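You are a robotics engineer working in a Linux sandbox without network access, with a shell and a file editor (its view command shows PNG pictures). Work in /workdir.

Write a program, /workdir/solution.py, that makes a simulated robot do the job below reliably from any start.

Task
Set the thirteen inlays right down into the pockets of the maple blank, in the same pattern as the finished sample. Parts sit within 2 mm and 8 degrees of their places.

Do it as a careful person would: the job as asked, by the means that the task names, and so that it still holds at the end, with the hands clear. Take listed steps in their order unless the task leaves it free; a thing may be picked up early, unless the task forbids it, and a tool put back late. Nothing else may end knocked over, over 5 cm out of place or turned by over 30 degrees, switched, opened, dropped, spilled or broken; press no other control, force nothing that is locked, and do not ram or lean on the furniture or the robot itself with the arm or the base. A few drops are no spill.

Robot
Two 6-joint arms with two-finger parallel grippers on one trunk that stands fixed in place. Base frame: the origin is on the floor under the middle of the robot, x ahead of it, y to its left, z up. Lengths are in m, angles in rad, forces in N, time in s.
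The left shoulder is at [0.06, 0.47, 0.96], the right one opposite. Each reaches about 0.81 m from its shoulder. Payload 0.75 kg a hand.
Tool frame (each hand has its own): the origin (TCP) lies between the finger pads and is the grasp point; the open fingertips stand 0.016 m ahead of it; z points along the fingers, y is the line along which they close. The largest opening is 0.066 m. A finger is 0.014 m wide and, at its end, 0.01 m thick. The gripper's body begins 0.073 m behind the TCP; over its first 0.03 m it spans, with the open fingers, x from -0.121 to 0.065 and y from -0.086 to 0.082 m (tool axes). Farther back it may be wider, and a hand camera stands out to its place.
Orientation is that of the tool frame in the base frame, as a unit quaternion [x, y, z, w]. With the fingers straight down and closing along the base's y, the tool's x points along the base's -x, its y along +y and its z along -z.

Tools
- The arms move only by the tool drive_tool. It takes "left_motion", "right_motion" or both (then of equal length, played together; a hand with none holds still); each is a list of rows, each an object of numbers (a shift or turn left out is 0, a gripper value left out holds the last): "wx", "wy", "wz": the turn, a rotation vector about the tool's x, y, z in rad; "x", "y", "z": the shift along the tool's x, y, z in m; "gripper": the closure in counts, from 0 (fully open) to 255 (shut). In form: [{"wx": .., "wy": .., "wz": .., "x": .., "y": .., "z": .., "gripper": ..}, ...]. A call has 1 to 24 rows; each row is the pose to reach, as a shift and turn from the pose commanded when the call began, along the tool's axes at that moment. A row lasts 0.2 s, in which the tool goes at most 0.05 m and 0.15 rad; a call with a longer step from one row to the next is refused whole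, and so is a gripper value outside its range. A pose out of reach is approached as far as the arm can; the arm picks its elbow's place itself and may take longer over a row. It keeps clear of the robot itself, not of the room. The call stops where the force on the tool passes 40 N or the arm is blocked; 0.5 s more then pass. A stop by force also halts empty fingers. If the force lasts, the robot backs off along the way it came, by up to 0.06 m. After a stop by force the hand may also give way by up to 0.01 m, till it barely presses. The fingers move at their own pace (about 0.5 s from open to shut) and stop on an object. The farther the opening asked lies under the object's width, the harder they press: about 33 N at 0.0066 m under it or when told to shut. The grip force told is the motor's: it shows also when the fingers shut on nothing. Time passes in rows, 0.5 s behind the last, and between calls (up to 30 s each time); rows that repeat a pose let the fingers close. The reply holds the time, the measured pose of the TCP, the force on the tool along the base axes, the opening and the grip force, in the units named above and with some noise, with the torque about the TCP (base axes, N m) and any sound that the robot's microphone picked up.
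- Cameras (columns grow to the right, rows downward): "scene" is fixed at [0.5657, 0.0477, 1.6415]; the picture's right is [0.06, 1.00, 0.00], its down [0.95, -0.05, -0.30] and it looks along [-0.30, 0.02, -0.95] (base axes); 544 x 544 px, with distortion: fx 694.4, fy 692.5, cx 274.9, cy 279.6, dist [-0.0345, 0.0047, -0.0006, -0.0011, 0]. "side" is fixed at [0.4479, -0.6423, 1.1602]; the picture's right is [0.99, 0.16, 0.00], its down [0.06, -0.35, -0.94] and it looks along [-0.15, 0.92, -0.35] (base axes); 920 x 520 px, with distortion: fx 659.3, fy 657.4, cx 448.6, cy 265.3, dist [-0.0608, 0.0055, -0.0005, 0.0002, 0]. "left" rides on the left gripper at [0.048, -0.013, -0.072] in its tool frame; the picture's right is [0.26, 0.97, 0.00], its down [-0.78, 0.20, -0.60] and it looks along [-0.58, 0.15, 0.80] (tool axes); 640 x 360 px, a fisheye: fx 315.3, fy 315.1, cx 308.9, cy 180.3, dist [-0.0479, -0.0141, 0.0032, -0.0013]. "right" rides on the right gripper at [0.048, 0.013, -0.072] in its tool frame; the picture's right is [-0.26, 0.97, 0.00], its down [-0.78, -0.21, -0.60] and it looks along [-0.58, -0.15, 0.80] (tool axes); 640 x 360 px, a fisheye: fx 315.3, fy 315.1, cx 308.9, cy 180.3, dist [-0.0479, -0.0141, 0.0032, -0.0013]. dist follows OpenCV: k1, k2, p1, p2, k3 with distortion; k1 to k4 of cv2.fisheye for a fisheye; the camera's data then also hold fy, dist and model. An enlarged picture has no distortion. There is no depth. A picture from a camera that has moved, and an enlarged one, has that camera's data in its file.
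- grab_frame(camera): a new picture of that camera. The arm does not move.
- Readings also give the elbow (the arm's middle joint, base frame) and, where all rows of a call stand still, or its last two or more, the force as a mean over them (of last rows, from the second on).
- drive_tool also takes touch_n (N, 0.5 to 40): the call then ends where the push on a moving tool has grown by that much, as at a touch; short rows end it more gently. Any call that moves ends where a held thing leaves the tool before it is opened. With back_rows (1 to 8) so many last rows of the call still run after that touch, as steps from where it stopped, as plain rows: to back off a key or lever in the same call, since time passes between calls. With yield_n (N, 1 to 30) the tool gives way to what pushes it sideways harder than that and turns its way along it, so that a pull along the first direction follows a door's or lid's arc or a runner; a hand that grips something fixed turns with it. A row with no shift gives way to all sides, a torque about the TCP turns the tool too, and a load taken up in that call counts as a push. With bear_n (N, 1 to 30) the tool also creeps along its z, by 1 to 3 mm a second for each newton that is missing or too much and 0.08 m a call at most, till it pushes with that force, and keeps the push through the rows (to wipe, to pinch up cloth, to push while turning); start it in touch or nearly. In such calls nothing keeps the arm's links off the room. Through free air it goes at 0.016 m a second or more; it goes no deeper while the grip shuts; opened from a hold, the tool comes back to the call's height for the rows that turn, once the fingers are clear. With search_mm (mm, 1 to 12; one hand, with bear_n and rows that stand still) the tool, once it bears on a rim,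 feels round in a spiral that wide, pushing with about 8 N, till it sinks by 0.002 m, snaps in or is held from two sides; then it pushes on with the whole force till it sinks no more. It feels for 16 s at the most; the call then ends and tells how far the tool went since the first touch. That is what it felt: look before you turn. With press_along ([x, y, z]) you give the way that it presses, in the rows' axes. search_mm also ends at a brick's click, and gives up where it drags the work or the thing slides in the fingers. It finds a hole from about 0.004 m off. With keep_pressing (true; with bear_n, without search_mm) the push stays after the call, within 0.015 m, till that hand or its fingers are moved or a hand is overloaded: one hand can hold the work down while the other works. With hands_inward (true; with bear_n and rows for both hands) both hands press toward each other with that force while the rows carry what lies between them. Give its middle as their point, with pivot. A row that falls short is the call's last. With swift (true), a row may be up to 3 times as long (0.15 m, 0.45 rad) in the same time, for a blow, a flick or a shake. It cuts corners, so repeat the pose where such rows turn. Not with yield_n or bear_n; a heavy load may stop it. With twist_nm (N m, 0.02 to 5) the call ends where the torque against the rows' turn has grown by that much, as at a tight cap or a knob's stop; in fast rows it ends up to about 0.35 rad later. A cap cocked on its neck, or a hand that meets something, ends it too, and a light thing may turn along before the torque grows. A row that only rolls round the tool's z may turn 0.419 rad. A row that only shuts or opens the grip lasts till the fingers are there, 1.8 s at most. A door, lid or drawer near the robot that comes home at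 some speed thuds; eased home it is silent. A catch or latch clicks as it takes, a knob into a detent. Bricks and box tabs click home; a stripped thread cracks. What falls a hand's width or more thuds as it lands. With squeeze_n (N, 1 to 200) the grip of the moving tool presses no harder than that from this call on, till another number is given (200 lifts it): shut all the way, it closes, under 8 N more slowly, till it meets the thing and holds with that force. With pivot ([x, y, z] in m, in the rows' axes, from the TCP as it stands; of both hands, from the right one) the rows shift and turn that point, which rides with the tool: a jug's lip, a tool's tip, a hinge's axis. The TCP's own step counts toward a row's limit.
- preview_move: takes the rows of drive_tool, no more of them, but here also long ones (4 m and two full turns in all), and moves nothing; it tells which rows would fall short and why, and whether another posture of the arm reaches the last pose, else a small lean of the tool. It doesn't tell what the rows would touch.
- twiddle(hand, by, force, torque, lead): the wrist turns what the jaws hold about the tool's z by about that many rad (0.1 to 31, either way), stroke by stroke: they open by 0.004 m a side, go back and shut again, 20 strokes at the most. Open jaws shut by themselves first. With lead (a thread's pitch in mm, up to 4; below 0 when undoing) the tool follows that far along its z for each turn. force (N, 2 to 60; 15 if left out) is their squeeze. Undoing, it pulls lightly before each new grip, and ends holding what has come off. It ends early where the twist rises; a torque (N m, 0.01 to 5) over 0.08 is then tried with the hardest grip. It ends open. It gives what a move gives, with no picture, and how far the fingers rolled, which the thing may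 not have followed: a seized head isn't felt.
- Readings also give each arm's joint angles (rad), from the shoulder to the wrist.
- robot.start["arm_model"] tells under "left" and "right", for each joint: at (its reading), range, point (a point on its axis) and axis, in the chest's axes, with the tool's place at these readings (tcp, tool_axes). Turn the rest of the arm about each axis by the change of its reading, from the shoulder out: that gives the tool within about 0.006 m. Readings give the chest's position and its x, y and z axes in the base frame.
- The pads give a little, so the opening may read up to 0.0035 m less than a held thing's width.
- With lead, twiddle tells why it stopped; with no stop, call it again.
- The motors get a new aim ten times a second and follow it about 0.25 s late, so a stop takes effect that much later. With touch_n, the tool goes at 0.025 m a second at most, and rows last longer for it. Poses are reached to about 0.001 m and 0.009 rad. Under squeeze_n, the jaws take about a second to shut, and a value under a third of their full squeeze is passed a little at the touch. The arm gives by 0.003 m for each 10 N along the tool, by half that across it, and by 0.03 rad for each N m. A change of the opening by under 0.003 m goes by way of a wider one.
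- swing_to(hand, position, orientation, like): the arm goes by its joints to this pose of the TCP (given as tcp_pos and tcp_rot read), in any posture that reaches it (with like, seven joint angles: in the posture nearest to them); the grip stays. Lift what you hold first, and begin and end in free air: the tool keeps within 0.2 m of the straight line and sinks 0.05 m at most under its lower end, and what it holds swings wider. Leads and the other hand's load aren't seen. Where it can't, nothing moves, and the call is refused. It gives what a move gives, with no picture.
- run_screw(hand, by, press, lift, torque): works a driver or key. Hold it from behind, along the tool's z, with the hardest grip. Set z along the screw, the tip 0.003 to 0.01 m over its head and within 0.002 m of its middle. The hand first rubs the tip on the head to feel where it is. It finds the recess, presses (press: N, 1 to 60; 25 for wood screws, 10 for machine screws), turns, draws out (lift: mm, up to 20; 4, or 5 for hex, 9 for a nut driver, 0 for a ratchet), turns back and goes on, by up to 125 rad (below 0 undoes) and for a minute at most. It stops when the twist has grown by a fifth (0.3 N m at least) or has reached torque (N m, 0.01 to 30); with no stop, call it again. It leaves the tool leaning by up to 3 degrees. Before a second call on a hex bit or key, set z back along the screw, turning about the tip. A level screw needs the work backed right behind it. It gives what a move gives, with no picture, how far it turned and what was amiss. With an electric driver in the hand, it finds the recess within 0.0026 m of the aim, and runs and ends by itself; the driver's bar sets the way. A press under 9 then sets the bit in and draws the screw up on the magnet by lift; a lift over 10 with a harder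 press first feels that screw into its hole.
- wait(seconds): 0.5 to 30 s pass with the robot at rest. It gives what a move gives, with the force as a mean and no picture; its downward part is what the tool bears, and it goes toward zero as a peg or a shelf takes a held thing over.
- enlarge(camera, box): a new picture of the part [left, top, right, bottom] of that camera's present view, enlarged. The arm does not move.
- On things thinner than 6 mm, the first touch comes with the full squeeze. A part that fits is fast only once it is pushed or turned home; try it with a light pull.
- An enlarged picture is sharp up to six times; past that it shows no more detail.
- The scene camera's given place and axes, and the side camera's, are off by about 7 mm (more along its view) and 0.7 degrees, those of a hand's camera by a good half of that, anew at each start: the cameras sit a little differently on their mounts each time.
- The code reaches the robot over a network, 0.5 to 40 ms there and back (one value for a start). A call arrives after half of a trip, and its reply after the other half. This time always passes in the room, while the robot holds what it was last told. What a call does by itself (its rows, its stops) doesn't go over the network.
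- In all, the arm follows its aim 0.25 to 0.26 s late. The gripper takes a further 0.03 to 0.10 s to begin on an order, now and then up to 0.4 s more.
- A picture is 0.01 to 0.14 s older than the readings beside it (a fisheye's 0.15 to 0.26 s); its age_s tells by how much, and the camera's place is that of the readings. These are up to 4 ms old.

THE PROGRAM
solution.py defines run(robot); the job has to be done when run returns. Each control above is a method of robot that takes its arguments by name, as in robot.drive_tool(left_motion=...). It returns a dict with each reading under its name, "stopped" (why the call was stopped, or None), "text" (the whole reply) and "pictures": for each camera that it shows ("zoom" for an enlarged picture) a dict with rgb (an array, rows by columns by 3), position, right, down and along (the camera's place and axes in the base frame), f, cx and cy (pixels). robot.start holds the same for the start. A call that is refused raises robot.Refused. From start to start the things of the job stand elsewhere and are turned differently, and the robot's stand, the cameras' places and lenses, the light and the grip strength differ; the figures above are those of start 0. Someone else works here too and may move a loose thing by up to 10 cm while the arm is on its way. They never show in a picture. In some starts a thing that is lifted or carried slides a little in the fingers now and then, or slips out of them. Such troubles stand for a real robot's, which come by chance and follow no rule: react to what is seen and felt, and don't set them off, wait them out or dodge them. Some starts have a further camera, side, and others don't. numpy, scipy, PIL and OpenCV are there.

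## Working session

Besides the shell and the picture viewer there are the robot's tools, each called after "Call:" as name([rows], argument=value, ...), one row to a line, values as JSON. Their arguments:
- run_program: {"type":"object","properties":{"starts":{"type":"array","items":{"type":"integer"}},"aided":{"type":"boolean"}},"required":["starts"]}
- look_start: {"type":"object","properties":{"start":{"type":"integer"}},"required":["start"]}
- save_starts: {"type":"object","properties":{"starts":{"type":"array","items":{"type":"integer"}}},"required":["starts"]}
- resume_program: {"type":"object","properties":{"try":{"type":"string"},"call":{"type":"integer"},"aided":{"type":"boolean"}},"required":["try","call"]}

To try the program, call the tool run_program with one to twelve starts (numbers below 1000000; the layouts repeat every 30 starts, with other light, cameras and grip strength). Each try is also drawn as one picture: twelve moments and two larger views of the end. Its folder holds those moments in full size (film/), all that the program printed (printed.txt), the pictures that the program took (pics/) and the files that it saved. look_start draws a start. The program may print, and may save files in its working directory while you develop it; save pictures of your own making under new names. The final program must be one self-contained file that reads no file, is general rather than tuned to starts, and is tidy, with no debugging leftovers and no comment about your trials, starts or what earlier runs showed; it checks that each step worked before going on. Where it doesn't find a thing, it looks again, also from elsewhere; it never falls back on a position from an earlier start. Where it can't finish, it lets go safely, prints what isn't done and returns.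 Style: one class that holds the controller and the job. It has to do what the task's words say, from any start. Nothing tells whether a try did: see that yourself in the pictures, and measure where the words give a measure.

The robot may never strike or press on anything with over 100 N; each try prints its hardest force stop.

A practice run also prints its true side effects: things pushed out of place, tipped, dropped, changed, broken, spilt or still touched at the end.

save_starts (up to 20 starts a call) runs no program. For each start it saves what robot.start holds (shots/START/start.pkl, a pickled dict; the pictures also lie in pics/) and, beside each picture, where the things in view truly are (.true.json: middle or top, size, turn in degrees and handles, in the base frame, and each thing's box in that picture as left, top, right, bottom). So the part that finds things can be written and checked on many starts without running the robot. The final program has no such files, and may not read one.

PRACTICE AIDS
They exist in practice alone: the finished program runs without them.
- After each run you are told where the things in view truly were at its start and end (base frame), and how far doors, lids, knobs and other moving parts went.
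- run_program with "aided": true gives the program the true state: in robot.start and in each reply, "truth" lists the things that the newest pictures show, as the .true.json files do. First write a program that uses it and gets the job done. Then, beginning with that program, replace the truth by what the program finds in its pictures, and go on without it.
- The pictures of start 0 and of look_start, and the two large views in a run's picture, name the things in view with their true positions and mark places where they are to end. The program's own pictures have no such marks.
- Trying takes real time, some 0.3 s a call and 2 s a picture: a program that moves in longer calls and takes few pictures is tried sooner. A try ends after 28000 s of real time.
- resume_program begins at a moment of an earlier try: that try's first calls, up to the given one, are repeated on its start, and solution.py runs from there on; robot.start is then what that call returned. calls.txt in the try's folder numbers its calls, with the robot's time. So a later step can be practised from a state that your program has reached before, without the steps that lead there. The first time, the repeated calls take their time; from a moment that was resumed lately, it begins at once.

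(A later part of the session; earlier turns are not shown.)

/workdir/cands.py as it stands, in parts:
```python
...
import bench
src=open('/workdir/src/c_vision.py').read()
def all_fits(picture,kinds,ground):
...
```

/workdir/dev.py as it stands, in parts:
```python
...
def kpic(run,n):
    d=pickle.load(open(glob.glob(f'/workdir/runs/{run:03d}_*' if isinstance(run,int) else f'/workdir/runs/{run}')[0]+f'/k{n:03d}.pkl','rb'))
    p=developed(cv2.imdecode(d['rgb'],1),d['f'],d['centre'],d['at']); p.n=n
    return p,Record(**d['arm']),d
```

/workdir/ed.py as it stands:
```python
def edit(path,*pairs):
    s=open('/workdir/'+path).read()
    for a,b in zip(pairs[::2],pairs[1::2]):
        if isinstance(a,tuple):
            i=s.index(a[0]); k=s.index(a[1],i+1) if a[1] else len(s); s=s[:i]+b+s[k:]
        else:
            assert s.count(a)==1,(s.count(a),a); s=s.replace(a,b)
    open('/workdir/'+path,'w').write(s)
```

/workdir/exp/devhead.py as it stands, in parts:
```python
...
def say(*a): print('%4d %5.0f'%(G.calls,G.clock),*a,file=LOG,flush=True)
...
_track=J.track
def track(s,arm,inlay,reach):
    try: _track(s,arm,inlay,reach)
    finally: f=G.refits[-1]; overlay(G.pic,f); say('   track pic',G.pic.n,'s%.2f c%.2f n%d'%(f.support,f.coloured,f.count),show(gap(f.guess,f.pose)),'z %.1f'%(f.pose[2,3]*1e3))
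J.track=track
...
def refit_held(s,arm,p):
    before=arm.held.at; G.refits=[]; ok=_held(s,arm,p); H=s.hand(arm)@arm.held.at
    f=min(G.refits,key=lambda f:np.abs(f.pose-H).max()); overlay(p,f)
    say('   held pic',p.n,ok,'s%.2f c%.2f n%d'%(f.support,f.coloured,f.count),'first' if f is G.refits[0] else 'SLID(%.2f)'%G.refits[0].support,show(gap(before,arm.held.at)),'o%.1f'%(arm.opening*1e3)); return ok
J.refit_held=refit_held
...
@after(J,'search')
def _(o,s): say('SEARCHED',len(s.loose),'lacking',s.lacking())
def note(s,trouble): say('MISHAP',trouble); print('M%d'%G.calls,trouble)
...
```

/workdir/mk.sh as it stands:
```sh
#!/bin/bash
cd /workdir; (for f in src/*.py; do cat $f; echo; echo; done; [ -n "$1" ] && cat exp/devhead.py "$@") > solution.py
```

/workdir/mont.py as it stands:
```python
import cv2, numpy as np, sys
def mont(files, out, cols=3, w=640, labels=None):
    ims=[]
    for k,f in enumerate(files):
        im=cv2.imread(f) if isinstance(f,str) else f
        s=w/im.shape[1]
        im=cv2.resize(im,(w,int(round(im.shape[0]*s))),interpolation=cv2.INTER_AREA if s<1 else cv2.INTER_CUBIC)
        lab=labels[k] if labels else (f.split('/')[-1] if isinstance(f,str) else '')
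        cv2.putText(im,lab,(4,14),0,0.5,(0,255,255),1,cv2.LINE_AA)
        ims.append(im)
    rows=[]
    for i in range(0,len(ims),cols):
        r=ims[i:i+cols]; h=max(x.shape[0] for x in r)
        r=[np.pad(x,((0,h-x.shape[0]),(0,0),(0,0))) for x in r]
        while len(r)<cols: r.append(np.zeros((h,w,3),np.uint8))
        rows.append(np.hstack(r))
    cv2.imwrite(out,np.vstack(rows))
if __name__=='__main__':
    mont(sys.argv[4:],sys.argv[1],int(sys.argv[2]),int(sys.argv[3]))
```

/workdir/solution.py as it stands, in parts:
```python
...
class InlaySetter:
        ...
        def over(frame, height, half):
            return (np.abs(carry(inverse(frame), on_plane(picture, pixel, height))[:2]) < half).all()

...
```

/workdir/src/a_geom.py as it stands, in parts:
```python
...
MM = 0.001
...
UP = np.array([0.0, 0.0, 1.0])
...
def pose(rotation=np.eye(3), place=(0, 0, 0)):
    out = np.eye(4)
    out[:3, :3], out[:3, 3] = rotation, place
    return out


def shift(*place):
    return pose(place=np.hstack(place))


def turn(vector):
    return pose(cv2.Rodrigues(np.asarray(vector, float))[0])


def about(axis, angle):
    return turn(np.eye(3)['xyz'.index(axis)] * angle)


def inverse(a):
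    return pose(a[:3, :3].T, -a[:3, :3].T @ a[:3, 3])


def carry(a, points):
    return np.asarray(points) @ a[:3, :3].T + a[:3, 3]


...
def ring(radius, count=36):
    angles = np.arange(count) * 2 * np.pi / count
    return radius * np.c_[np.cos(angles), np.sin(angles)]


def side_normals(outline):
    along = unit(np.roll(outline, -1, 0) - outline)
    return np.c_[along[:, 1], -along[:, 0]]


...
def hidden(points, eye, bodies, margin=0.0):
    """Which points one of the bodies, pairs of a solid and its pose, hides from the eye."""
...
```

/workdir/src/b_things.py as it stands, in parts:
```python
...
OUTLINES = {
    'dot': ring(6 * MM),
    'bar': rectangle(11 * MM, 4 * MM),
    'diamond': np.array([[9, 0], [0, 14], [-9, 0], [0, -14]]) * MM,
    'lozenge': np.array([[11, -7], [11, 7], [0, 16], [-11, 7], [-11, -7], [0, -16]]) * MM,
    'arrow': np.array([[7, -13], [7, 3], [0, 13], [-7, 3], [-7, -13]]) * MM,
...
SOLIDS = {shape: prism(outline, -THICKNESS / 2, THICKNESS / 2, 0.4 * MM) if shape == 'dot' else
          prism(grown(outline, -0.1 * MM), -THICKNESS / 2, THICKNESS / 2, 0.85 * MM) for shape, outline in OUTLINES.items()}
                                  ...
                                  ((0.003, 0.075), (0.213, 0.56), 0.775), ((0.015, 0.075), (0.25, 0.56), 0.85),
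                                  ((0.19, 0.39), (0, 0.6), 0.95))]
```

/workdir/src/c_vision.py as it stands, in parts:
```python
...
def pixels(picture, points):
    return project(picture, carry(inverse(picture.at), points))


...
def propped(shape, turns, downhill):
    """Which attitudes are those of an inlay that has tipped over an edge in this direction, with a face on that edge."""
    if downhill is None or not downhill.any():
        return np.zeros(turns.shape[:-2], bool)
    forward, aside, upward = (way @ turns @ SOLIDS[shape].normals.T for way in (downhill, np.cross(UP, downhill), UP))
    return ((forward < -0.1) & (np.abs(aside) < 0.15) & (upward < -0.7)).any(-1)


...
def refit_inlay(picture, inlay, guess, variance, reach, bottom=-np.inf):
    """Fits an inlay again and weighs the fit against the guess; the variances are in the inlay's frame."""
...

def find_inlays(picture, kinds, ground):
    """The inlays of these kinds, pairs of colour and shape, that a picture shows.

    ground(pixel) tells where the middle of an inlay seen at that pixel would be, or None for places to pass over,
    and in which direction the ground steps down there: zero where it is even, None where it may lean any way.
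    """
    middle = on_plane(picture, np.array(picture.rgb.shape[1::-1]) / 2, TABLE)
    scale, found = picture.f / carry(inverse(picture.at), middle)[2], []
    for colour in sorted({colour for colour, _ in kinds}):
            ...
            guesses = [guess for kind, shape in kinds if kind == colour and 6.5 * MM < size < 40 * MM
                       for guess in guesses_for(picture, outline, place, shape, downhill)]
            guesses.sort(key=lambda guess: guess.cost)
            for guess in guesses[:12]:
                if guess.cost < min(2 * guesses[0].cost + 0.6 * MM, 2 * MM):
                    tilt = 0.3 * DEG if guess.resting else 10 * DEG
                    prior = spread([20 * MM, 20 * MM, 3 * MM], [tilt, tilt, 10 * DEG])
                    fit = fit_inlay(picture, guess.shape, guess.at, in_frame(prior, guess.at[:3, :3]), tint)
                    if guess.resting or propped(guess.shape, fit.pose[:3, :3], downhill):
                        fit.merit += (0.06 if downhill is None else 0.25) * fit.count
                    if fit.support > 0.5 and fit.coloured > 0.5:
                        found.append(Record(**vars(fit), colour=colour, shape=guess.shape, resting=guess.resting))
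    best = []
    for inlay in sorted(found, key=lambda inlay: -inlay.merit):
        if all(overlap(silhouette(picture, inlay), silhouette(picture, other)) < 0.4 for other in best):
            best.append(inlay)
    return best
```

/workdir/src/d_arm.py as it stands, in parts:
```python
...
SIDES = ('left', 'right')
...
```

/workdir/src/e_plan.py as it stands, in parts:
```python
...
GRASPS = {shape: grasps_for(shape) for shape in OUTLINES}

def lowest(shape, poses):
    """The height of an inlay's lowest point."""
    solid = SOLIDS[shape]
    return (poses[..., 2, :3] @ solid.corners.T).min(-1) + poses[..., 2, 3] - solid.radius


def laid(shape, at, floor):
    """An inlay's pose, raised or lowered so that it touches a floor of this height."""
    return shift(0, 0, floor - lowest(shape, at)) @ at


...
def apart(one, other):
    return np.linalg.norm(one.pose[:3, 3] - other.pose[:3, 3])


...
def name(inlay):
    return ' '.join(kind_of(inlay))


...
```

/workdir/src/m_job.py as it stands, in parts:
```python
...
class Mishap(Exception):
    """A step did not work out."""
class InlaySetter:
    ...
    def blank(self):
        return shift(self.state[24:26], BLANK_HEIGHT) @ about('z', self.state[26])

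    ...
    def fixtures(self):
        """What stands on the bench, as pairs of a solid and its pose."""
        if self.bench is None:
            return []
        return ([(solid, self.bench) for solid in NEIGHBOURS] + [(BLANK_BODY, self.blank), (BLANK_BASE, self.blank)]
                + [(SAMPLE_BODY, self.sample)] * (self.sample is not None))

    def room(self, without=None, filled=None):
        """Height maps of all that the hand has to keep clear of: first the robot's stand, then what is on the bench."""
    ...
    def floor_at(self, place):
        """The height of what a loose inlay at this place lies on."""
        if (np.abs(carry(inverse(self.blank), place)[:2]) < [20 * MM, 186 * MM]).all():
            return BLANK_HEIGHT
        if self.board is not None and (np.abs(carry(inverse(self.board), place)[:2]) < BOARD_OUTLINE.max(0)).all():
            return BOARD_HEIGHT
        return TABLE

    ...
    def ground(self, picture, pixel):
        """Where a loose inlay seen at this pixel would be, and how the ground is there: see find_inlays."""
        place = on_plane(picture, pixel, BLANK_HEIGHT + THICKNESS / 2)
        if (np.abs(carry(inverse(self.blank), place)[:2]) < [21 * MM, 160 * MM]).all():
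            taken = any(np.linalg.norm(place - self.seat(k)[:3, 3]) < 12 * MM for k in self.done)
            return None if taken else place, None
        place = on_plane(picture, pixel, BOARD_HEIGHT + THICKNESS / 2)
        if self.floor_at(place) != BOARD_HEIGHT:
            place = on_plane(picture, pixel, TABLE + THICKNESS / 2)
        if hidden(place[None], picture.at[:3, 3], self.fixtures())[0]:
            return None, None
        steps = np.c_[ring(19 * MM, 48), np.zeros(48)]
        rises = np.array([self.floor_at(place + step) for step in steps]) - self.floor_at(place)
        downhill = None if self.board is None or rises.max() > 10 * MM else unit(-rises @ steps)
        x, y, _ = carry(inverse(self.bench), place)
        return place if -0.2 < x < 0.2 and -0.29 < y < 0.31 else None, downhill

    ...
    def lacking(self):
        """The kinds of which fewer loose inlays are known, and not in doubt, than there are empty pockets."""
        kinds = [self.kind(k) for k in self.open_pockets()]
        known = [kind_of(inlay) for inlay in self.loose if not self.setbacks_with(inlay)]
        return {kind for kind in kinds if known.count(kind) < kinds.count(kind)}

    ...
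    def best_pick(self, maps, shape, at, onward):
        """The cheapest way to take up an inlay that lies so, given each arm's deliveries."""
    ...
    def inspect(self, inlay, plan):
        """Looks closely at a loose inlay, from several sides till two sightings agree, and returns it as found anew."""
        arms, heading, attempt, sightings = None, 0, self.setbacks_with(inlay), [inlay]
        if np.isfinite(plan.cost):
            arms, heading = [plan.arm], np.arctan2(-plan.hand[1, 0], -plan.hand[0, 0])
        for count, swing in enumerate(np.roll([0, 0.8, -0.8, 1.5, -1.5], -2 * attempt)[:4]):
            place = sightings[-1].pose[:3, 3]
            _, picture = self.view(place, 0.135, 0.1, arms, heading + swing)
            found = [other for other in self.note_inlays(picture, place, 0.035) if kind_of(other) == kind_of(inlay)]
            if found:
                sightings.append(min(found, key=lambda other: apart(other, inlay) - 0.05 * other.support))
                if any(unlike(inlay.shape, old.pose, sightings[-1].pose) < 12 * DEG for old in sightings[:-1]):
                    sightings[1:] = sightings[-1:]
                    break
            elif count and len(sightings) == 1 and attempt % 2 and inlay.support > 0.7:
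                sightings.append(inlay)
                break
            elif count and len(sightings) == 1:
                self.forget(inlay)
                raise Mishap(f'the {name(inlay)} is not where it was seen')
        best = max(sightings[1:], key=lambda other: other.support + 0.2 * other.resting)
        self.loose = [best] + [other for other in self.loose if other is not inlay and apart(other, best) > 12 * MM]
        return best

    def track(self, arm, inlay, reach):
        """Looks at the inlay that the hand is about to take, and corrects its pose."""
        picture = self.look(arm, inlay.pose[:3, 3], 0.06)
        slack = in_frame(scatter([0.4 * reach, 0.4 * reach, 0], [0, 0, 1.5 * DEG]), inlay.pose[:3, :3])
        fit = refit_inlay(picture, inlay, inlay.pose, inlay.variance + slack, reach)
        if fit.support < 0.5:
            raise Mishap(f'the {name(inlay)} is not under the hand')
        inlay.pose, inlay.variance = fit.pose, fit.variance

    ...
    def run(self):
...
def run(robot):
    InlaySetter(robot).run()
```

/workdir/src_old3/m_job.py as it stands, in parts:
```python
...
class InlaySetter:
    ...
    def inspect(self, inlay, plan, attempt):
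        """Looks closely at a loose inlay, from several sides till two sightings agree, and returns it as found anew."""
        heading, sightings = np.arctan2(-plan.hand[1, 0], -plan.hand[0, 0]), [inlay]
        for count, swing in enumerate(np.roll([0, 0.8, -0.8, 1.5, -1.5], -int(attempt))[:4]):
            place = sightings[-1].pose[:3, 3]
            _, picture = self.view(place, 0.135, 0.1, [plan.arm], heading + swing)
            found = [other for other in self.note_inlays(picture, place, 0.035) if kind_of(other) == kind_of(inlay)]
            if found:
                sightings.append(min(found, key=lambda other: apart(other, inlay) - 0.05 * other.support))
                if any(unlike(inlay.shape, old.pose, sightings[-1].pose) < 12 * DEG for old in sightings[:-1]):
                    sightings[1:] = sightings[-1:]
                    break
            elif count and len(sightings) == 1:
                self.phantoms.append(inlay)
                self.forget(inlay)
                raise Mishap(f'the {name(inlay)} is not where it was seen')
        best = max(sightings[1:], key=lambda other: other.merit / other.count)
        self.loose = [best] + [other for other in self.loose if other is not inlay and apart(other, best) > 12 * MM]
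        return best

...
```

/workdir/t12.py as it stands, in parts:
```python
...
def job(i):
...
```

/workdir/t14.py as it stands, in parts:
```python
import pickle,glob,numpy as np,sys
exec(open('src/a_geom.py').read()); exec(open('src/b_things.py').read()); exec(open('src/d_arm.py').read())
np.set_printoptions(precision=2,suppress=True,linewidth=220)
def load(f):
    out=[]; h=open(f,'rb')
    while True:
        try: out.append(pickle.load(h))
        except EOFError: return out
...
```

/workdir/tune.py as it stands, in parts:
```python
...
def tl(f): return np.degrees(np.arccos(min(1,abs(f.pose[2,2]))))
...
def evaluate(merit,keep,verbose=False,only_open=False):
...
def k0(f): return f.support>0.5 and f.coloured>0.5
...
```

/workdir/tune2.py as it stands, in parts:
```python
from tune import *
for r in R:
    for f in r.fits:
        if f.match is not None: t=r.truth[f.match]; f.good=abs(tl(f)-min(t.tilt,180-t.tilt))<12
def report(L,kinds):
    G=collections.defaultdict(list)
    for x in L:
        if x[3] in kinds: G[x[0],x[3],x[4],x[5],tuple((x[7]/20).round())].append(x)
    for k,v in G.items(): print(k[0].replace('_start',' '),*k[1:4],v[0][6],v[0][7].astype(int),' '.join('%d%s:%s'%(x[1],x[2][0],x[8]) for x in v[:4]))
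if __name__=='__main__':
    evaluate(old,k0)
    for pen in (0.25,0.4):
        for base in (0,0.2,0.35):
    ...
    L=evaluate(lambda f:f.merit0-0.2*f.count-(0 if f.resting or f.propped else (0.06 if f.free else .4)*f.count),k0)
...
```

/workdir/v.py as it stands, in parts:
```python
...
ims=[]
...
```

```bash
cd /workdir && cat > tune3.py <<'EOF'
from tune2 import *
M=lambda f:f.merit0-0.2*f.count-(0 if f.resting or f.propped else (0.06 if f.free else .4)*f.count)
def d(f): return '%s t%.0f%s s%.2f n%.0f cr%.0f/%.0f col%.2f bes%.2f fill%.2f cost%.1f M%.1f ok%d'%(f.shape,tl(f),'R' if f.resting else 'P' if f.propped else '',f.support,f.count,f.crease_hits,f.crease,f.coloured,f.beside,f.filled,f.cost*1e3,M(f),f.ok and f.depth>-4e-3)
for r in R:
    for k,t in enumerate(r.truth):
        G=[i for i,f in enumerate(r.fits) if f.match==k and f.good and k0(f)]
        if not t.vis or not G: continue
        g=max(G,key=lambda i:M(r.fits[i])); riv=[i for i,f in enumerate(r.fits) if r.over[g,i] and k0(f) and not(f.match==k and f.good) and M(f)>M(r.fits[g])]
        if riv or not r.fits[g].ok or r.fits[g].depth<-4e-3 or r.fits[g].hid:
            print(r.run[:3],r.run[9:],r.n,r.cam[0],t.colour[0],d(r.fits[g]),'  <<  ',d(r.fits[max(riv,key=lambda i:M(r.fits[i]))]) if riv else 'depth %.1f hid %d'%(r.fits[g].depth*1e3,r.fits[g].hid))
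EOF
python3 tune3.py | cut -c1-200
```

```text
019 31 53 s r arrow t12P s0.67 n97 cr32/40 col1.00 bes0.02 fill0.92 cost0.9 M20.6 ok1   <<   arrow t12P s0.67 n97 cr32/41 col1.00 bes0.02 fill0.92 cost0.7 M21.7 ok1
019 38 13 s b bar t0R s0.66 n83 cr23/41 col1.00 bes0.00 fill1.00 cost1.2 M11.1 ok1   <<   bar t0R s0.94 n82 cr33/41 col1.00 bes0.00 fill1.00 cost0.4 M44.8 ok1
019 38 263 c b dot t2 s0.95 n54 cr11/14 col1.00 bes0.35 fill0.98 cost0.6 M-8.2 ok1   <<   dot t0R s0.94 n54 cr10/13 col1.00 bes0.35 fill0.98 cost0.7 M12.9 ok1
019 45 65 c b dot t90R s0.71 n57 cr9/11 col1.00 bes0.00 fill0.99 cost0.5 M9.2 ok1   <<   bar t83P s0.74 n60 cr13/16 col1.00 bes0.00 fill1.00 cost0.9 M13.2 ok1
020 123 13 s t lozenge t0R s0.78 n111 cr0/0 col1.00 bes0.00 fill1.00 cost1.2 M14.5 ok1   <<   lozenge t13P s0.68 n114 cr34/39 col1.00 bes0.08 fill0.98 cost0.8 M20.7 ok1
020 123 228 s t lozenge t12P s0.66 n114 cr34/39 col1.00 bes0.06 fill0.98 cost0.7 M19.6 ok1   <<   lozenge t12P s0.67 n114 cr34/39 col1.00 bes0.08 fill0.99 cost0.8 M20.5 ok1
020 127 13 s t bar t12P s0.66 n80 cr26/28 col1.00 bes0.06 fill0.87 cost0.4 M16.1 ok1   <<   bar t12P s0.65 n80 cr33/40 col1.00 bes0.06 fill0.88 cost0.8 M18.8 ok1
020 127 19 w b dot t90R s0.87 n57 cr6/11 col1.00 bes0.00 fill0.99 cost0.4 M15.0 ok1   <<   bar t77P s0.80 n59 cr12/16 col1.00 bes0.00 fill1.00 cost0.4 M15.9 ok1
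020 127 20 w b dot t90R s0.65 n56 cr2/14 col0.92 bes0.01 fill0.94 cost0.8 M-4.9 ok1   <<   dot t0R s0.66 n53 cr4/14 col0.96 bes0.00 fill0.97 cost0.8 M-0.9 ok1
020 135 13 s t lozenge t0R s0.81 n110 cr0/0 col1.00 bes0.17 fill1.00 cost0.9 M8.7 ok1   <<   lozenge t12P s0.75 n115 cr34/40 col1.00 bes0.18 fill0.99 cost0.9 M22.5 ok1
020 135 121 c b dot t90R s0.68 n57 cr8/11 col1.00 bes0.01 fill0.97 cost0.6 M6.4 ok1   <<   bar t80P s0.69 n60 cr11/16 col1.00 bes0.03 fill1.00 cost0.8 M7.9 ok1
020 144 13 s p diamond t2 s0.85 n86 cr18/20 col1.00 bes0.00 fill0.95 cost0.6 M-4.9 ok1   <<   diamond t0R s0.90 n86 cr17/20 col1.00 bes0.00 fill0.97 cost0.5 M32.7 ok1
020 144 13 s t lozenge t0R s0.81 n113 cr17/18 col1.00 bes0.00 fill1.00 cost1.1 M29.5 ok1   <<   lozenge t13P s0.69 n117 cr51/63 col1.00 bes0.04 fill0.95 cost0.4 M33.1 ok1
020 144 28 s p diamond t7 s0.84 n86 cr19/20 col1.00 bes0.00 fill0.95 cost0.6 M-5.5 ok1   <<   diamond t0R s0.90 n86 cr17/20 col1.00 bes0.00 fill0.97 cost0.5 M32.4 ok1
020 144 28 s b bar t9 s0.82 n78 cr8/8 col1.00 bes0.21 fill0.92 cost1.0 M-20.9 ok1   <<   bar t0R s0.87 n80 cr35/40 col1.00 bes0.00 fill0.90 cost0.9 M40.5 ok1
020 144 48 c b bar t11 s0.59 n80 cr7/8 col1.00 bes0.10 fill0.91 cost0.9 M-36.1 ok1   <<   bar t0R s0.87 n80 cr7/8 col1.00 bes0.00 fill0.91 cost0.8 M22.7 ok1
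020 147 144 s t bar t8P s0.95 n74 cr0/0 col1.00 bes0.39 fill1.00 cost0.6 M7.5 ok1   <<   bar t18P s0.66 n79 cr33/39 col1.00 bes0.32 fill0.95 cost0.6 M9.8 ok1
020 147 146 c b dot t90R s0.67 n57 cr0/0 col1.00 bes0.33 fill1.00 cost1.1 M-8.3 ok1   <<   bar t84P s0.59 n60 cr13/16 col1.00 bes0.39 fill1.00 cost0.7 M-6.6 ok1
021 154 13 s r arrow t6P s0.87 n94 cr12/15 col1.00 bes0.00 fill1.00 cost0.8 M28.6 ok1   <<   arrow t12P s0.90 n93 cr17/17 col1.00 bes0.12 fill1.00 cost1.1 M29.5 ok1
021 157 130 c b dot t90R s0.77 n57 cr0/0 col1.00 bes0.20 fill1.00 cost0.4 M1.3 ok1   <<   bar t90R s0.58 n68 cr13/16 col1.00 bes0.05 fill1.00 cost0.7 M1.5 ok1
021 157 131 c b dot t90R s0.76 n57 cr0/0 col1.00 bes0.20 fill1.00 cost1.1 M0.2 ok1   <<   bar t90R s0.57 n70 cr12/16 col1.00 bes0.01 fill0.96 cost0.4 M1.5 ok1
021 158 13 s p diamond t9P s0.75 n86 cr18/20 col1.00 bes0.00 fill1.00 cost1.2 M20.9 ok1   <<   diamond t13P s0.75 n87 cr19/20 col1.00 bes0.00 fill0.94 cost0.8 M21.6 ok1
021 158 40 s p diamond t10P s0.72 n86 cr18/20 col1.00 bes0.00 fill0.94 cost0.9 M18.1 ok1   <<   diamond t13P s0.78 n87 cr19/20 col1.00 bes0.00 fill0.94 cost1.2 M23.8 ok1
021 165 13 s b dot t90R s0.79 n57 cr6/12 col1.00 bes0.01 fill1.00 cost0.7 M10.3 ok1   <<   bar t80P s0.78 n61 cr22/30 col1.00 bes0.33 fill1.00 cost0.6 M11.3 ok1
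021 172 27 s b bar t24 s0.85 n82 cr24/41 col1.00 bes0.06 fill1.00 cost1.0 M-7.2 ok1   <<   bar t61P s0.60 n81 cr16/40 col1.00 bes0.12 fill1.00 cost0.6 M-5.3 ok1
021 177 15 c r arrow t86 s0.50 n77 cr0/17 col1.00 bes0.91 fill1.00 cost1.2 M-81.8 ok1   <<   arrow t90R s0.64 n83 cr10/16 col1.00 bes0.66 fill1.00 cost1.4 M-22.5 ok1
```

```bash
cd /workdir && cat > tune4.py <<'EOF'
from tune2 import *
for r in R:
    for f in r.fits: f.h=f.pose[2,3]-lowest(f.shape,f.pose)
def mk(base,pen,prop,tall): return lambda f:f.merit0-f.count*(base+(0 if f.resting else 0.06 if f.free else prop if f.propped else pen)+tall*max(0,f.h/MM-8))
for a in ((0.2,0.4,0,0),(0.2,0.4,0,0.06),(0.2,0.4,0.08,0.06),(0.2,0.4,0.15,0.06),(0.2,0.3,0.08,0.06),(0.3,0.4,0.08,0.06),(0.1,0.4,0.08,0.06),(0.2,0.4,0.08,0.1)):
    print(a,end=' '); L=evaluate(mk(*a),k0)
M=mk(0.2,0.4,0.08,0.06)
for th in (0.55,0.6,0.65): print(th,end=' '); evaluate(M,lambda f:f.support>th and f.coloured>0.5)
for th in (-0.6,-0.4,-0.3,-0.2): print('merit',th,end=' '); evaluate(M,lambda f:k0(f) and M(f)/f.count>th)
for th in (0.6,0.7,0.8): print('filled',th,end=' '); evaluate(M,lambda f:k0(f) and f.filled>th)
L=evaluate(M,k0,only_open=True)
G=collections.Counter((x[4],x[5]) for x in L if x[3]=='false'); print(G)
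report([x for x in L if x[3]=='pose'],['pose'])
EOF
python3 tune4.py | cut -c1-170
```

```text
(0.2, 0.4, 0, 0) scene ok 605 pose 14 miss 18 false 32 | close ok 492 pose 1 miss 32 false 101 | wide ok 71 pose 2 miss 13 false 67
(0.2, 0.4, 0, 0.06) scene ok 612 pose 8 miss 17 false 31 | close ok 497 pose 1 miss 27 false 94 | wide ok 72 pose 2 miss 12 false 67
(0.2, 0.4, 0.08, 0.06) scene ok 610 pose 10 miss 17 false 31 | close ok 497 pose 1 miss 27 false 94 | wide ok 72 pose 2 miss 12 false 68
(0.2, 0.4, 0.15, 0.06) scene ok 611 pose 9 miss 17 false 31 | close ok 496 pose 2 miss 27 false 94 | wide ok 71 pose 3 miss 12 false 67
(0.2, 0.3, 0.08, 0.06) scene ok 609 pose 11 miss 17 false 31 | close ok 497 pose 1 miss 27 false 94 | wide ok 72 pose 2 miss 12 false 67
(0.3, 0.4, 0.08, 0.06) scene ok 610 pose 10 miss 17 false 31 | close ok 497 pose 1 miss 27 false 95 | wide ok 72 pose 2 miss 12 false 68
(0.1, 0.4, 0.08, 0.06) scene ok 611 pose 9 miss 17 false 31 | close ok 497 pose 1 miss 27 false 94 | wide ok 72 pose 2 miss 12 false 67
(0.2, 0.4, 0.08, 0.1) scene ok 611 pose 9 miss 17 false 31 | close ok 496 pose 2 miss 27 false 91 | wide ok 71 pose 3 miss 12 false 67
0.55 scene ok 611 pose 9 miss 17 false 24 | close ok 497 pose 1 miss 27 false 93 | wide ok 72 pose 2 miss 12 false 65
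0.6 scene ok 611 pose 9 miss 17 false 16 | close ok 497 pose 1 miss 27 false 84 | wide ok 72 pose 2 miss 12 false 60
0.65 scene ok 612 pose 8 miss 17 false 16 | close ok 497 pose 1 miss 27 false 75 | wide ok 72 pose 2 miss 12 false 53
merit -0.6 scene ok 610 pose 10 miss 17 false 22 | close ok 497 pose 0 miss 28 false 89 | wide ok 72 pose 2 miss 12 false 60
merit -0.4 scene ok 610 pose 10 miss 17 false 19 | close ok 497 pose 0 miss 28 false 80 | wide ok 72 pose 2 miss 12 false 50
merit -0.3 scene ok 608 pose 10 miss 19 false 18 | close ok 496 pose 0 miss 29 false 67 | wide ok 72 pose 2 miss 12 false 42
merit -0.2 scene ok 603 pose 7 miss 27 false 15 | close ok 496 pose 0 miss 29 false 42 | wide ok 72 pose 2 miss 12 false 32
filled 0.6 scene ok 610 pose 10 miss 17 false 24 | close ok 497 pose 1 miss 27 false 93 | wide ok 72 pose 2 miss 12 false 65
filled 0.7 scene ok 609 pose 10 miss 18 false 23 | close ok 497 pose 0 miss 28 false 92 | wide ok 72 pose 2 miss 12 false 61
filled 0.8 scene ok 608 pose 11 miss 18 false 19 | close ok 490 pose 6 miss 29 false 89 | wide ok 72 pose 2 miss 12 false 58
scene ok 610 pose 10 miss 17 false 31 | close ok 497 pose 1 miss 27 false 77 | wide ok 72 pose 2 miss 12 false 64
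Counter({('black', 'bar'): 71, ('black', 'dot'): 35, ('red', 'arrow'): 30, ('red', 'dot'): 11, ('purple', 'diamond'): 11, ('teal', 'bar'): 9, ('teal', 'lozenge'): 5})
015 12 pose black dot t0 [420 -10] 42s:none 56s:none
017 10 pose black bar t24 [ 434 -133] 57s:had
019 31 pose black bar t0 [381 236] 93c:had
020 127 pose teal bar t0 [ 527 -112] 13s:had
020 127 pose black bar t0 [425 175] 20w:none
020 127 pose black dot t90 [445 -69] 20w:had
020 135 pose black bar t21 [329 197] 13s:had 102s:had
020 147 pose teal bar t0 [ 485 -157] 144s:had
021 158 pose purple diamond t0 [ 489 -180] 40s:had
021 164 pose black dot t0 [480  -4] 13s:none
021 172 pose black bar t29 [ 433 -152] 27s:had
```

```bash
cd /workdir && cat > tune5.py <<'EOF'
from tune2 import *
for r in R:
    for f in r.fits: f.h=f.pose[2,3]-lowest(f.shape,f.pose)
M=lambda f:f.merit0-f.count*(0.2+(0 if f.resting else 0.06 if f.free else 0 if f.propped else .4)+.06*max(0,f.h/MM-8))
L=evaluate(M,lambda f:f.support>0.55 and f.coloured>0.5 and M(f)>-0.45*f.count,only_open=True)
seen=set(); ims=[]; names=[]
for x in L:
    key=(x[0],x[4],tuple((x[7]/30).round()))
    if x[3]!='false' or key in seen or x[4]!='black': continue
    seen.add(key); p,a,d=kpic(x[0],x[1]); c=np.r_[x[7]*MM,.75]; q=pixels(p,c); h=int(0.025*p.f/np.linalg.norm(p.at[:3,3]-c))
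    im=cv2.resize(cv2.getRectSubPix((255*(p.rgb[:,:,::-1]/255.)**.7).astype(np.uint8),(2*h,2*h),tuple(map(float,q))),(150,150)); ims.append(im); b=carry(inverse(d['bench']),c)*1e3
    names.append('%s%s %s %d,%d'%(x[2][0],x[5][0],x[8][2:],b[0],b[1]))
print(len(ims)); mont(ims[:50],'/tmp/m.png',10,150,names[:50])
EOF
python3 tune5.py
```

```text
scene ok 613 pose 7 miss 17 false 16 | close ok 497 pose 0 miss 28 false 67 | wide ok 72 pose 2 miss 12 false 41
53
```

View /tmp/m.png

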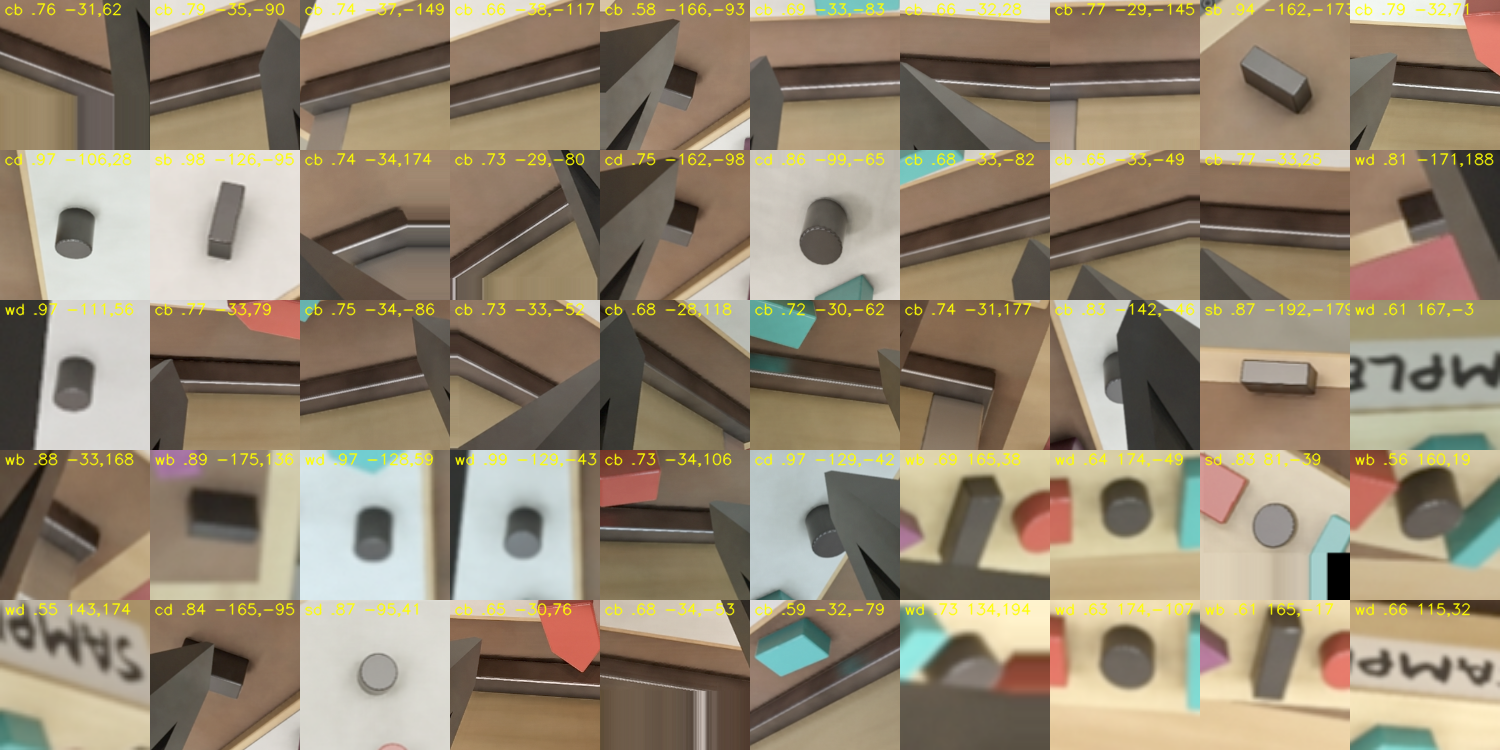

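```bash
cd /workdir && cat > /tmp/e3.py <<'EOF'
from ed import edit
edit('src/c_vision.py',
('''                    if guess.resting or propped(guess.shape''','''    best = []'''),
'''                    fit.merit -= fit.count * oddness(guess.shape, fit.pose, guess.resting, downhill)
                    if fit.support > 0.55 and fit.coloured > 0.5 and fit.merit > -0.45 * fit.count:
                        found.append(Record(**vars(fit), colour=colour, shape=guess.shape, resting=guess.resting))
''',
'''def find_inlays(picture''','''def oddness(shape, at, resting, downhill):
    """How unlikely it is that an inlay lies so: on end, or leaning where there is nothing to lean on."""
    leaning_cost = 0.06 if downhill is None else 0.4 * (not propped(shape, at[:3, :3], downhill))
    return 0.2 + leaning_cost * (not resting) + 0.06 * max((at[2, 3] - lowest(shape, at)) / MM - 8, 0)


def find_inlays(picture''')
s=open('src/e_plan.py').read(); i=s.index('def lowest('); k=s.index('def laid('); low=s[i:k]
open('src/e_plan.py','w').write(s[:i]+s[k:])
edit('src/b_things.py','''                                  ((0.19, 0.39), (0, 0.6), 0.95))]
''','''                                  ((0.19, 0.39), (0, 0.6), 0.95))]


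'''+low.rstrip()+'\n')
edit('src/m_job.py',
"if hidden(place[None], picture.at[:3, 3], self.fixtures())[0]:","if hidden(place[None], picture.at[:3, 3], self.fixtures(), 2.5 * MM)[0]:",
"key=lambda other: other.support + 0.2 * other.resting)","key=lambda other: other.merit / other.count)",
'''            elif count and len(sightings) == 1 and attempt % 2 and inlay.support > 0.7:
                sightings.append(inlay)
                break
''','''            elif count and len(sightings) == 1 and attempt % 2 and inlay.support > 0.6:
                self.loose = [inlay] + [other for other in self.loose if apart(other, inlay) > 12 * MM]
                return inlay
''')
EOF
PYTHONPATH=. python3 /tmp/e3.py; python3 v.py 21 157 c0.8 127 128; grep -h "track pic" runs/02[01]*/log.txt | awk '{s=$6; sub("s","",s); b=int(s*10); c[b]++} END {for (k in c) print k/10, c[k]}' | sort -n
```

```text
0 1
0.1 2
0.3 2
0.4 2
0.5 7
0.6 24
0.7 103
0.8 380
0.9 280
```

View /tmp/m.png

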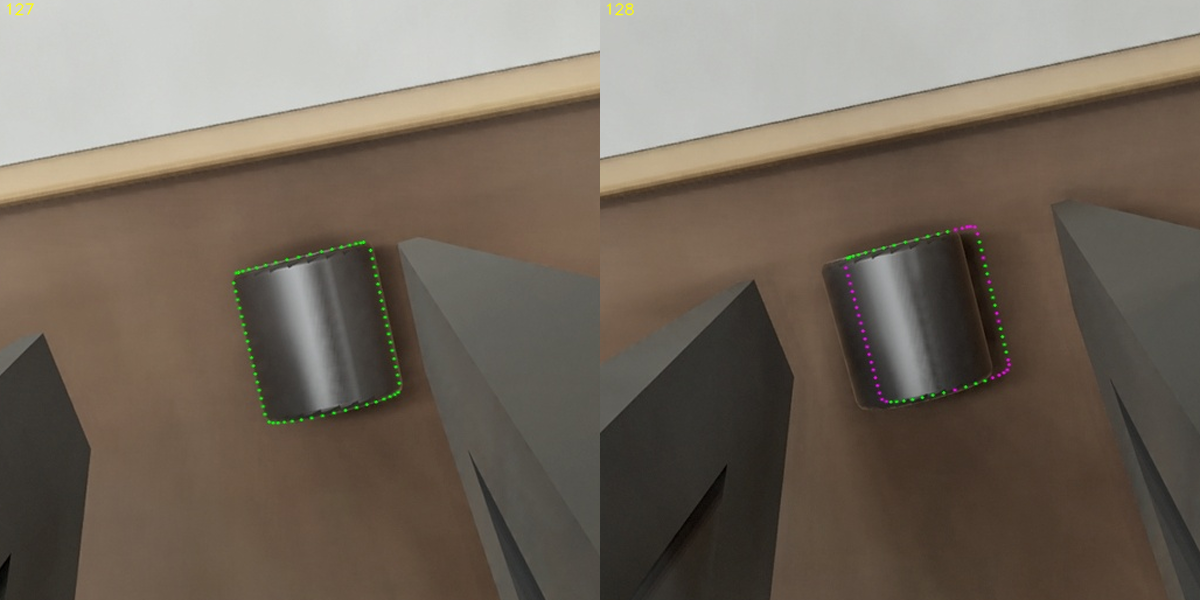

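```bash
cd /workdir && cat > /tmp/e4.py <<'EOF'
from ed import edit
edit('src/m_job.py',
'''        if fit.support < 0.5:
            raise Mishap(f'the {name(inlay)} is not under the hand')''',
'''        if fit.support < 0.65:
            starts = [shift(*aside, 0) @ inlay.pose for aside in ((0, 0), *ring(0.6 * reach, 6))]
            fit = max([fit] + [refit_inlay(picture, inlay, start, inlay.variance + slack, 0) for start in starts],
                      key=lambda other: other.merit)
        if fit.support < 0.5:
            raise Mishap(f'the {name(inlay)} is not under the hand')''')
edit('exp/devhead.py',"    try: _track(s,arm,inlay,reach)\n    finally: f=G.refits[-1];","    G.refits=[]\n    try: _track(s,arm,inlay,reach)\n    finally: f=max(G.refits,key=lambda f:f.merit);",
"say('SEARCHED',len(s.loose),'lacking',s.lacking())","say('SEARCHED',s.searches,len(s.loose),'lacking',s.lacking())")
EOF
PYTHONPATH=. python3 /tmp/e4.py; cat t12.py
```

```text
# offline planning over the layouts (flat and lying inlays from truth)
from dev import *
L=pickle.load(open('layouts.pkl','rb'))
def job(i):
    class R: start=pickle.load(open(f'/workdir/shots/{i}/start.pkl','rb'))
    j=InlaySetter(R); p=as_picture(R.start['pictures']['scene'])
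    sc,B=match_row(p,contrast(p,8),shift(.55,0,.788),(.2,.25),np.arange(-10,11)*DEG)
    j.assume_blank(B); j.bench=j.blank; j.colours='red black teal purple black red teal red black purple teal black red'.split()
    j.find_board(p); j.sample=j.blank@shift(.1,0,.02)
    for t in L[i]:
        if not t['name'].endswith(' inlay'): continue
        c,sh=t['name'].split()[:2]; T=shift(t['centre'])@about('z',(t['yaw']+90)*DEG)
        if t['tilt']>70:
            n=np.r_[side_normals(OUTLINES[sh])[1 if sh=='bar' else 0],0]; T=T@turn(np.cross(n,-UP)*np.pi/2); T=laid(sh,T,TABLE if t['centre'][2]<.7505 else BOARD_HEIGHT)
        elif t['tilt']>5: T=T@turn(np.r_[ring(1,7)[i%7],0]*t['tilt']*DEG)
        j.loose.append(Record(colour=c,shape=sh,pose=T,resting=not 5<t['tilt']<70,support=1.,tilt=t['tilt']))
    return j
if __name__=='__main__':
  for i in map(int,sys.argv[1:]):
    j=job(i); out=[]; t0=time.time(); j.order_pockets(); out.append('ord %.0fs'%(time.time()-t0))
    while j.open_pockets():
        task=j.next_task()
        if task is None:
            for x in j.loose:
                free={s:Record(costs=np.zeros(len(GRASPS[x.shape].costs)),goals=[None]*999,poses=np.zeros((999,4,4))) for s in SIDES}
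                puts=[min(j.deliveries(j.room(),a,x.shape,GRASPS[x.shape],j.seat_goals(k)).costs.min() for a in j.arms.values()) for k in j.candidates(kind_of(x))[1]]
                out.append(f"\n   STUCK {x.shape} {x.tilt} rel {carry(inverse(j.blank),x.pose[:3,3])*1000} abs {x.pose[:2,3]} pick {j.best_pick(j.room(x),x.shape,x.pose,free).cost:.1f} puts {np.array(puts)}")
            break
        k,inl,pl=task.pocket,task.inlay,task.plan; o=f"{inl.shape[:2]}{k}{'' if inl.tilt==0 else '/%d'%inl.tilt}:{pl.cost:.1f}"
        n=0
        while pl.goal.pocket is None and n<4:
            inl.pose=pl.goal.at; inl.resting=True; pl=j.plan(inl,k); o+='>'; n+=1
        (out if pl.cost>2.2 or n>1 or float(o.split(':')[1].strip('>'))>4 else []).append(o+f"{pl.arm.side[0]}{slant(pl.end@pl.grasp)/DEG:.0f}t{np.degrees(np.arccos(abs(pl.end[2,2]))):.0f}"); j.forget(inl); j.done.add(k)
    print(i,'%.3f %.0fs'%(j.blank[0,3],time.time()-t0),' '.join(out),flush=True)
```

```bash
cd /workdir && sed -i 's/if task is None:/if np.isinf(task.plan.cost):/' t12.py && (python3 t12.py 0 4 8 > /tmp/a.txt 2>&1 & python3 t12.py 24 18 27 > /tmp/b.txt 2>&1; wait; cat /tmp/a.txt /tmp/b.txt); grep -h -A0 "arrow" shots/24/pics/*scene*.true.json | head -0; python3 v.py 21 174 c0.9 raw 121 122 123
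```

```text
0 0.551 12s ord 7s
4 0.501 14s ord 8s
8 0.605 15s ord 6s ba8:3.6r42t5 ba10:5.1>l43t9 ar12/90:7.3>>l42t0
24 0.612 40s ord 6s ba10:4.8>l43t9 ba8:5.4>r43t9 di9/90:5.8>l48t0 
   STUCK arrow 90 rel [-59.   82.  -41.1] abs [0.553 0.016] pick inf puts [0.0691] 
   STUCK dot 0 rel [-141.  -40.  -35.] abs [ 0.471 -0.106] pick 0.0 puts [0.1385]
18 0.447 15s ord 10s ar12/90:6.0>l0t0
27 0.534 29s ord 8s do1/90:5.9>r0t0 ar12/90:6.1>>l36t0
```

View /tmp/m.png

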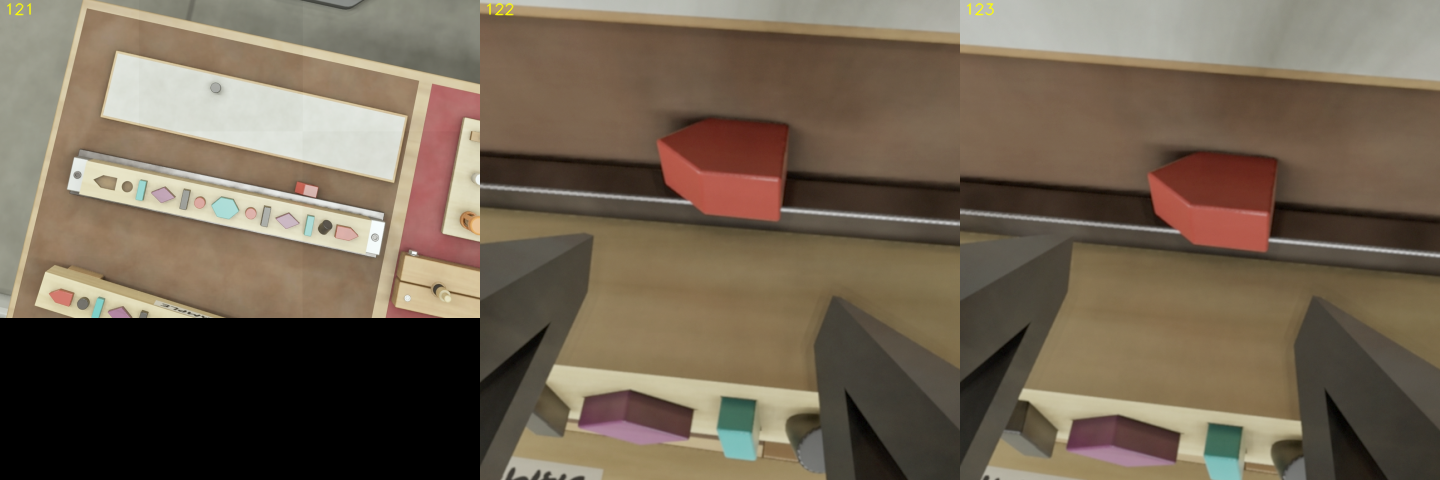

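```bash
cd /workdir && cat > mc.py <<'EOF'
from t12 import *
from multiprocessing import Pool
def state(shape,lying,x,y,yaw,j):
    T=shift(carry(j.blank,[x,y,0])[:2],0)@about('z',yaw+j.state[26])
    if lying:
        n=np.r_[side_normals(OUTLINES[shape])[1 if shape=='bar' else 0],0]; T=T@turn(np.cross(n,-UP)*np.pi/2)
    return laid(shape,T,j.floor_at(np.r_[T[:2,3],0.75]))
def one(a):
    i,shape,lying=a; j=job(i); j.loose=[]; maps=j.room(); rng=np.random.default_rng(1); out=[]
    free={s:Record(costs=np.zeros(len(GRASPS[shape].costs)),goals=[None]*999,poses=np.zeros((999,4,4))) for s in SIDES}
    for gapx in (0,5,12,20,-1,-2):
        res=[]
        for _ in range(16):
            y,yaw=rng.uniform(-.15,.15),rng.uniform(0,2*np.pi); T=state(shape,lying,-0.04,y,yaw,j); P=carry(inverse(j.blank)@T,SOLIDS[shape].corners)
            dx=-0.0275-gapx*MM-P[:,0].max() if gapx>=0 else 0.0275+(0.003 if gapx==-1 else 0.02)-P[:,0].min()
            T=state(shape,lying,-0.04+dx,y,yaw,j); res.append(j.best_pick(maps,shape,T,free).cost)
        res=np.array(res); out.append('%2d/%2d'%(np.isinf(res).sum(),(res>6).sum()))
    return '%d %.3f %-8s %d  '%(i,j.blank[0,3],shape,lying)+'  '.join(out)
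if __name__=='__main__':
    print('inf/>6 of 16 at gap 0 5 12 20 | behind 3, 20')
    with Pool(2) as P: print('\n'.join(P.map(one,[(int(i),s,l) for i in sys.argv[1:] for s in OUTLINES for l in (0,1)])))
EOF
time python3 mc.py 24 0 18; python3 - <<'EOF'
import pickle,glob,json
import numpy as np
xs=[]
for i in range(30):
    for f in glob.glob(f'/workdir/shots/{i}/pics/*scene*.true.json'):
        for t in json.load(open(f))['things']:
            if 'blank' in t['name'] and 'sample' not in t['name']: xs.append((round(t['centre'][0],3),i)); break
print(sorted(xs))
EOF
```

```text
inf/>6 of 16 at gap 0 5 12 20 | behind 3, 20
24 0.612 dot      0   0/ 0   0/ 0   0/ 0   0/ 0  16/16  12/14
24 0.612 dot      1   0/ 0   0/ 0   0/ 0   0/ 0  16/16  15/15
24 0.612 bar      0   0/ 0   0/ 0   0/ 0   0/ 0  16/16  14/14
24 0.612 bar      1   2/ 3   0/ 1   4/ 7   2/ 3  16/16  16/16
24 0.612 diamond  0   0/ 4   0/ 0   0/ 0   0/ 0  16/16  14/14
24 0.612 diamond  1   0/ 1   0/ 0   0/ 0   0/ 2  16/16  16/16
24 0.612 lozenge  0   0/ 0   0/ 0   0/ 0   0/ 0  16/16  14/14
24 0.612 lozenge  1   0/ 0   0/ 0   0/ 0   0/ 0  16/16  15/15
24 0.612 arrow    0   3/ 3   0/ 0   0/ 0   0/ 0  16/16  15/15
24 0.612 arrow    1   1/ 4   0/ 2   2/ 2   4/ 4  16/16  15/16
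0 0.551 dot      0   0/ 0   0/ 0   0/ 0   0/ 0  16/16   6/ 6
0 0.551 dot      1   0/ 0   0/ 1   0/ 0   0/ 1  16/16  13/13
0 0.551 bar      0   0/ 0   0/ 0   0/ 0   0/ 0  16/16  10/12
0 0.551 bar      1   0/ 4   3/ 4   2/ 5   0/ 3  16/16  13/15
0 0.551 diamond  0   0/ 2   0/ 0   0/ 0   0/ 0  14/15   7/ 9
0 0.551 diamond  1   0/ 0   1/ 1   0/ 0   0/ 0  15/15  11/12
0 0.551 lozenge  0   0/ 0   0/ 0   0/ 0   0/ 0  13/13   8/ 8
0 0.551 lozenge  1   0/ 0   0/ 0   0/ 0   0/ 0  14/14  12/12
0 0.551 arrow    0   2/ 2   0/ 0   0/ 0   0/ 0  14/15  13/13
0 0.551 arrow    1   1/ 2   2/ 2   0/ 0   0/ 0  16/16  13/13
18 0.447 dot      0   0/ 0   0/ 0   0/ 0   0/ 0   0/ 0   0/ 0
18 0.447 dot      1   1/ 1   2/ 4   0/ 0   0/ 0  13/14   8/ 8
18 0.447 bar      0   0/ 0   0/ 0   0/ 0   0/ 0  11/12   7/ 7
18 0.447 bar      1   3/ 6   4/ 4   0/ 0   0/ 0  11/11  10/11
18 0.447 diamond  0   0/ 3   0/ 0   0/ 0   0/ 0   4/ 5   3/ 4
18 0.447 diamond  1   5/ 6   0/ 0   0/ 0   0/ 0  11/11   8/ 9
18 0.447 lozenge  0   0/ 0   0/ 0   0/ 0   0/ 0   3/ 4   5/ 5
18 0.447 lozenge  1   0/ 0   0/ 0   0/ 0   0/ 0   9/ 9   8/ 8
18 0.447 arrow    0   2/ 2   0/ 1   0/ 0   0/ 0   9/ 9   8/ 8
18 0.447 arrow    1   5/ 5   4/ 4   0/ 1   0/ 0   9/ 9  11/11
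[(0.453, 26), (0.503, 4), (0.503, 11), (0.503, 15), (0.503, 17), (0.553, 2), (0.553, 19), (0.603, 14), (0.603, 22), (0.603, 28)]
real	1m2.512s
user	1m57.326s
sys	0m0.675s
```

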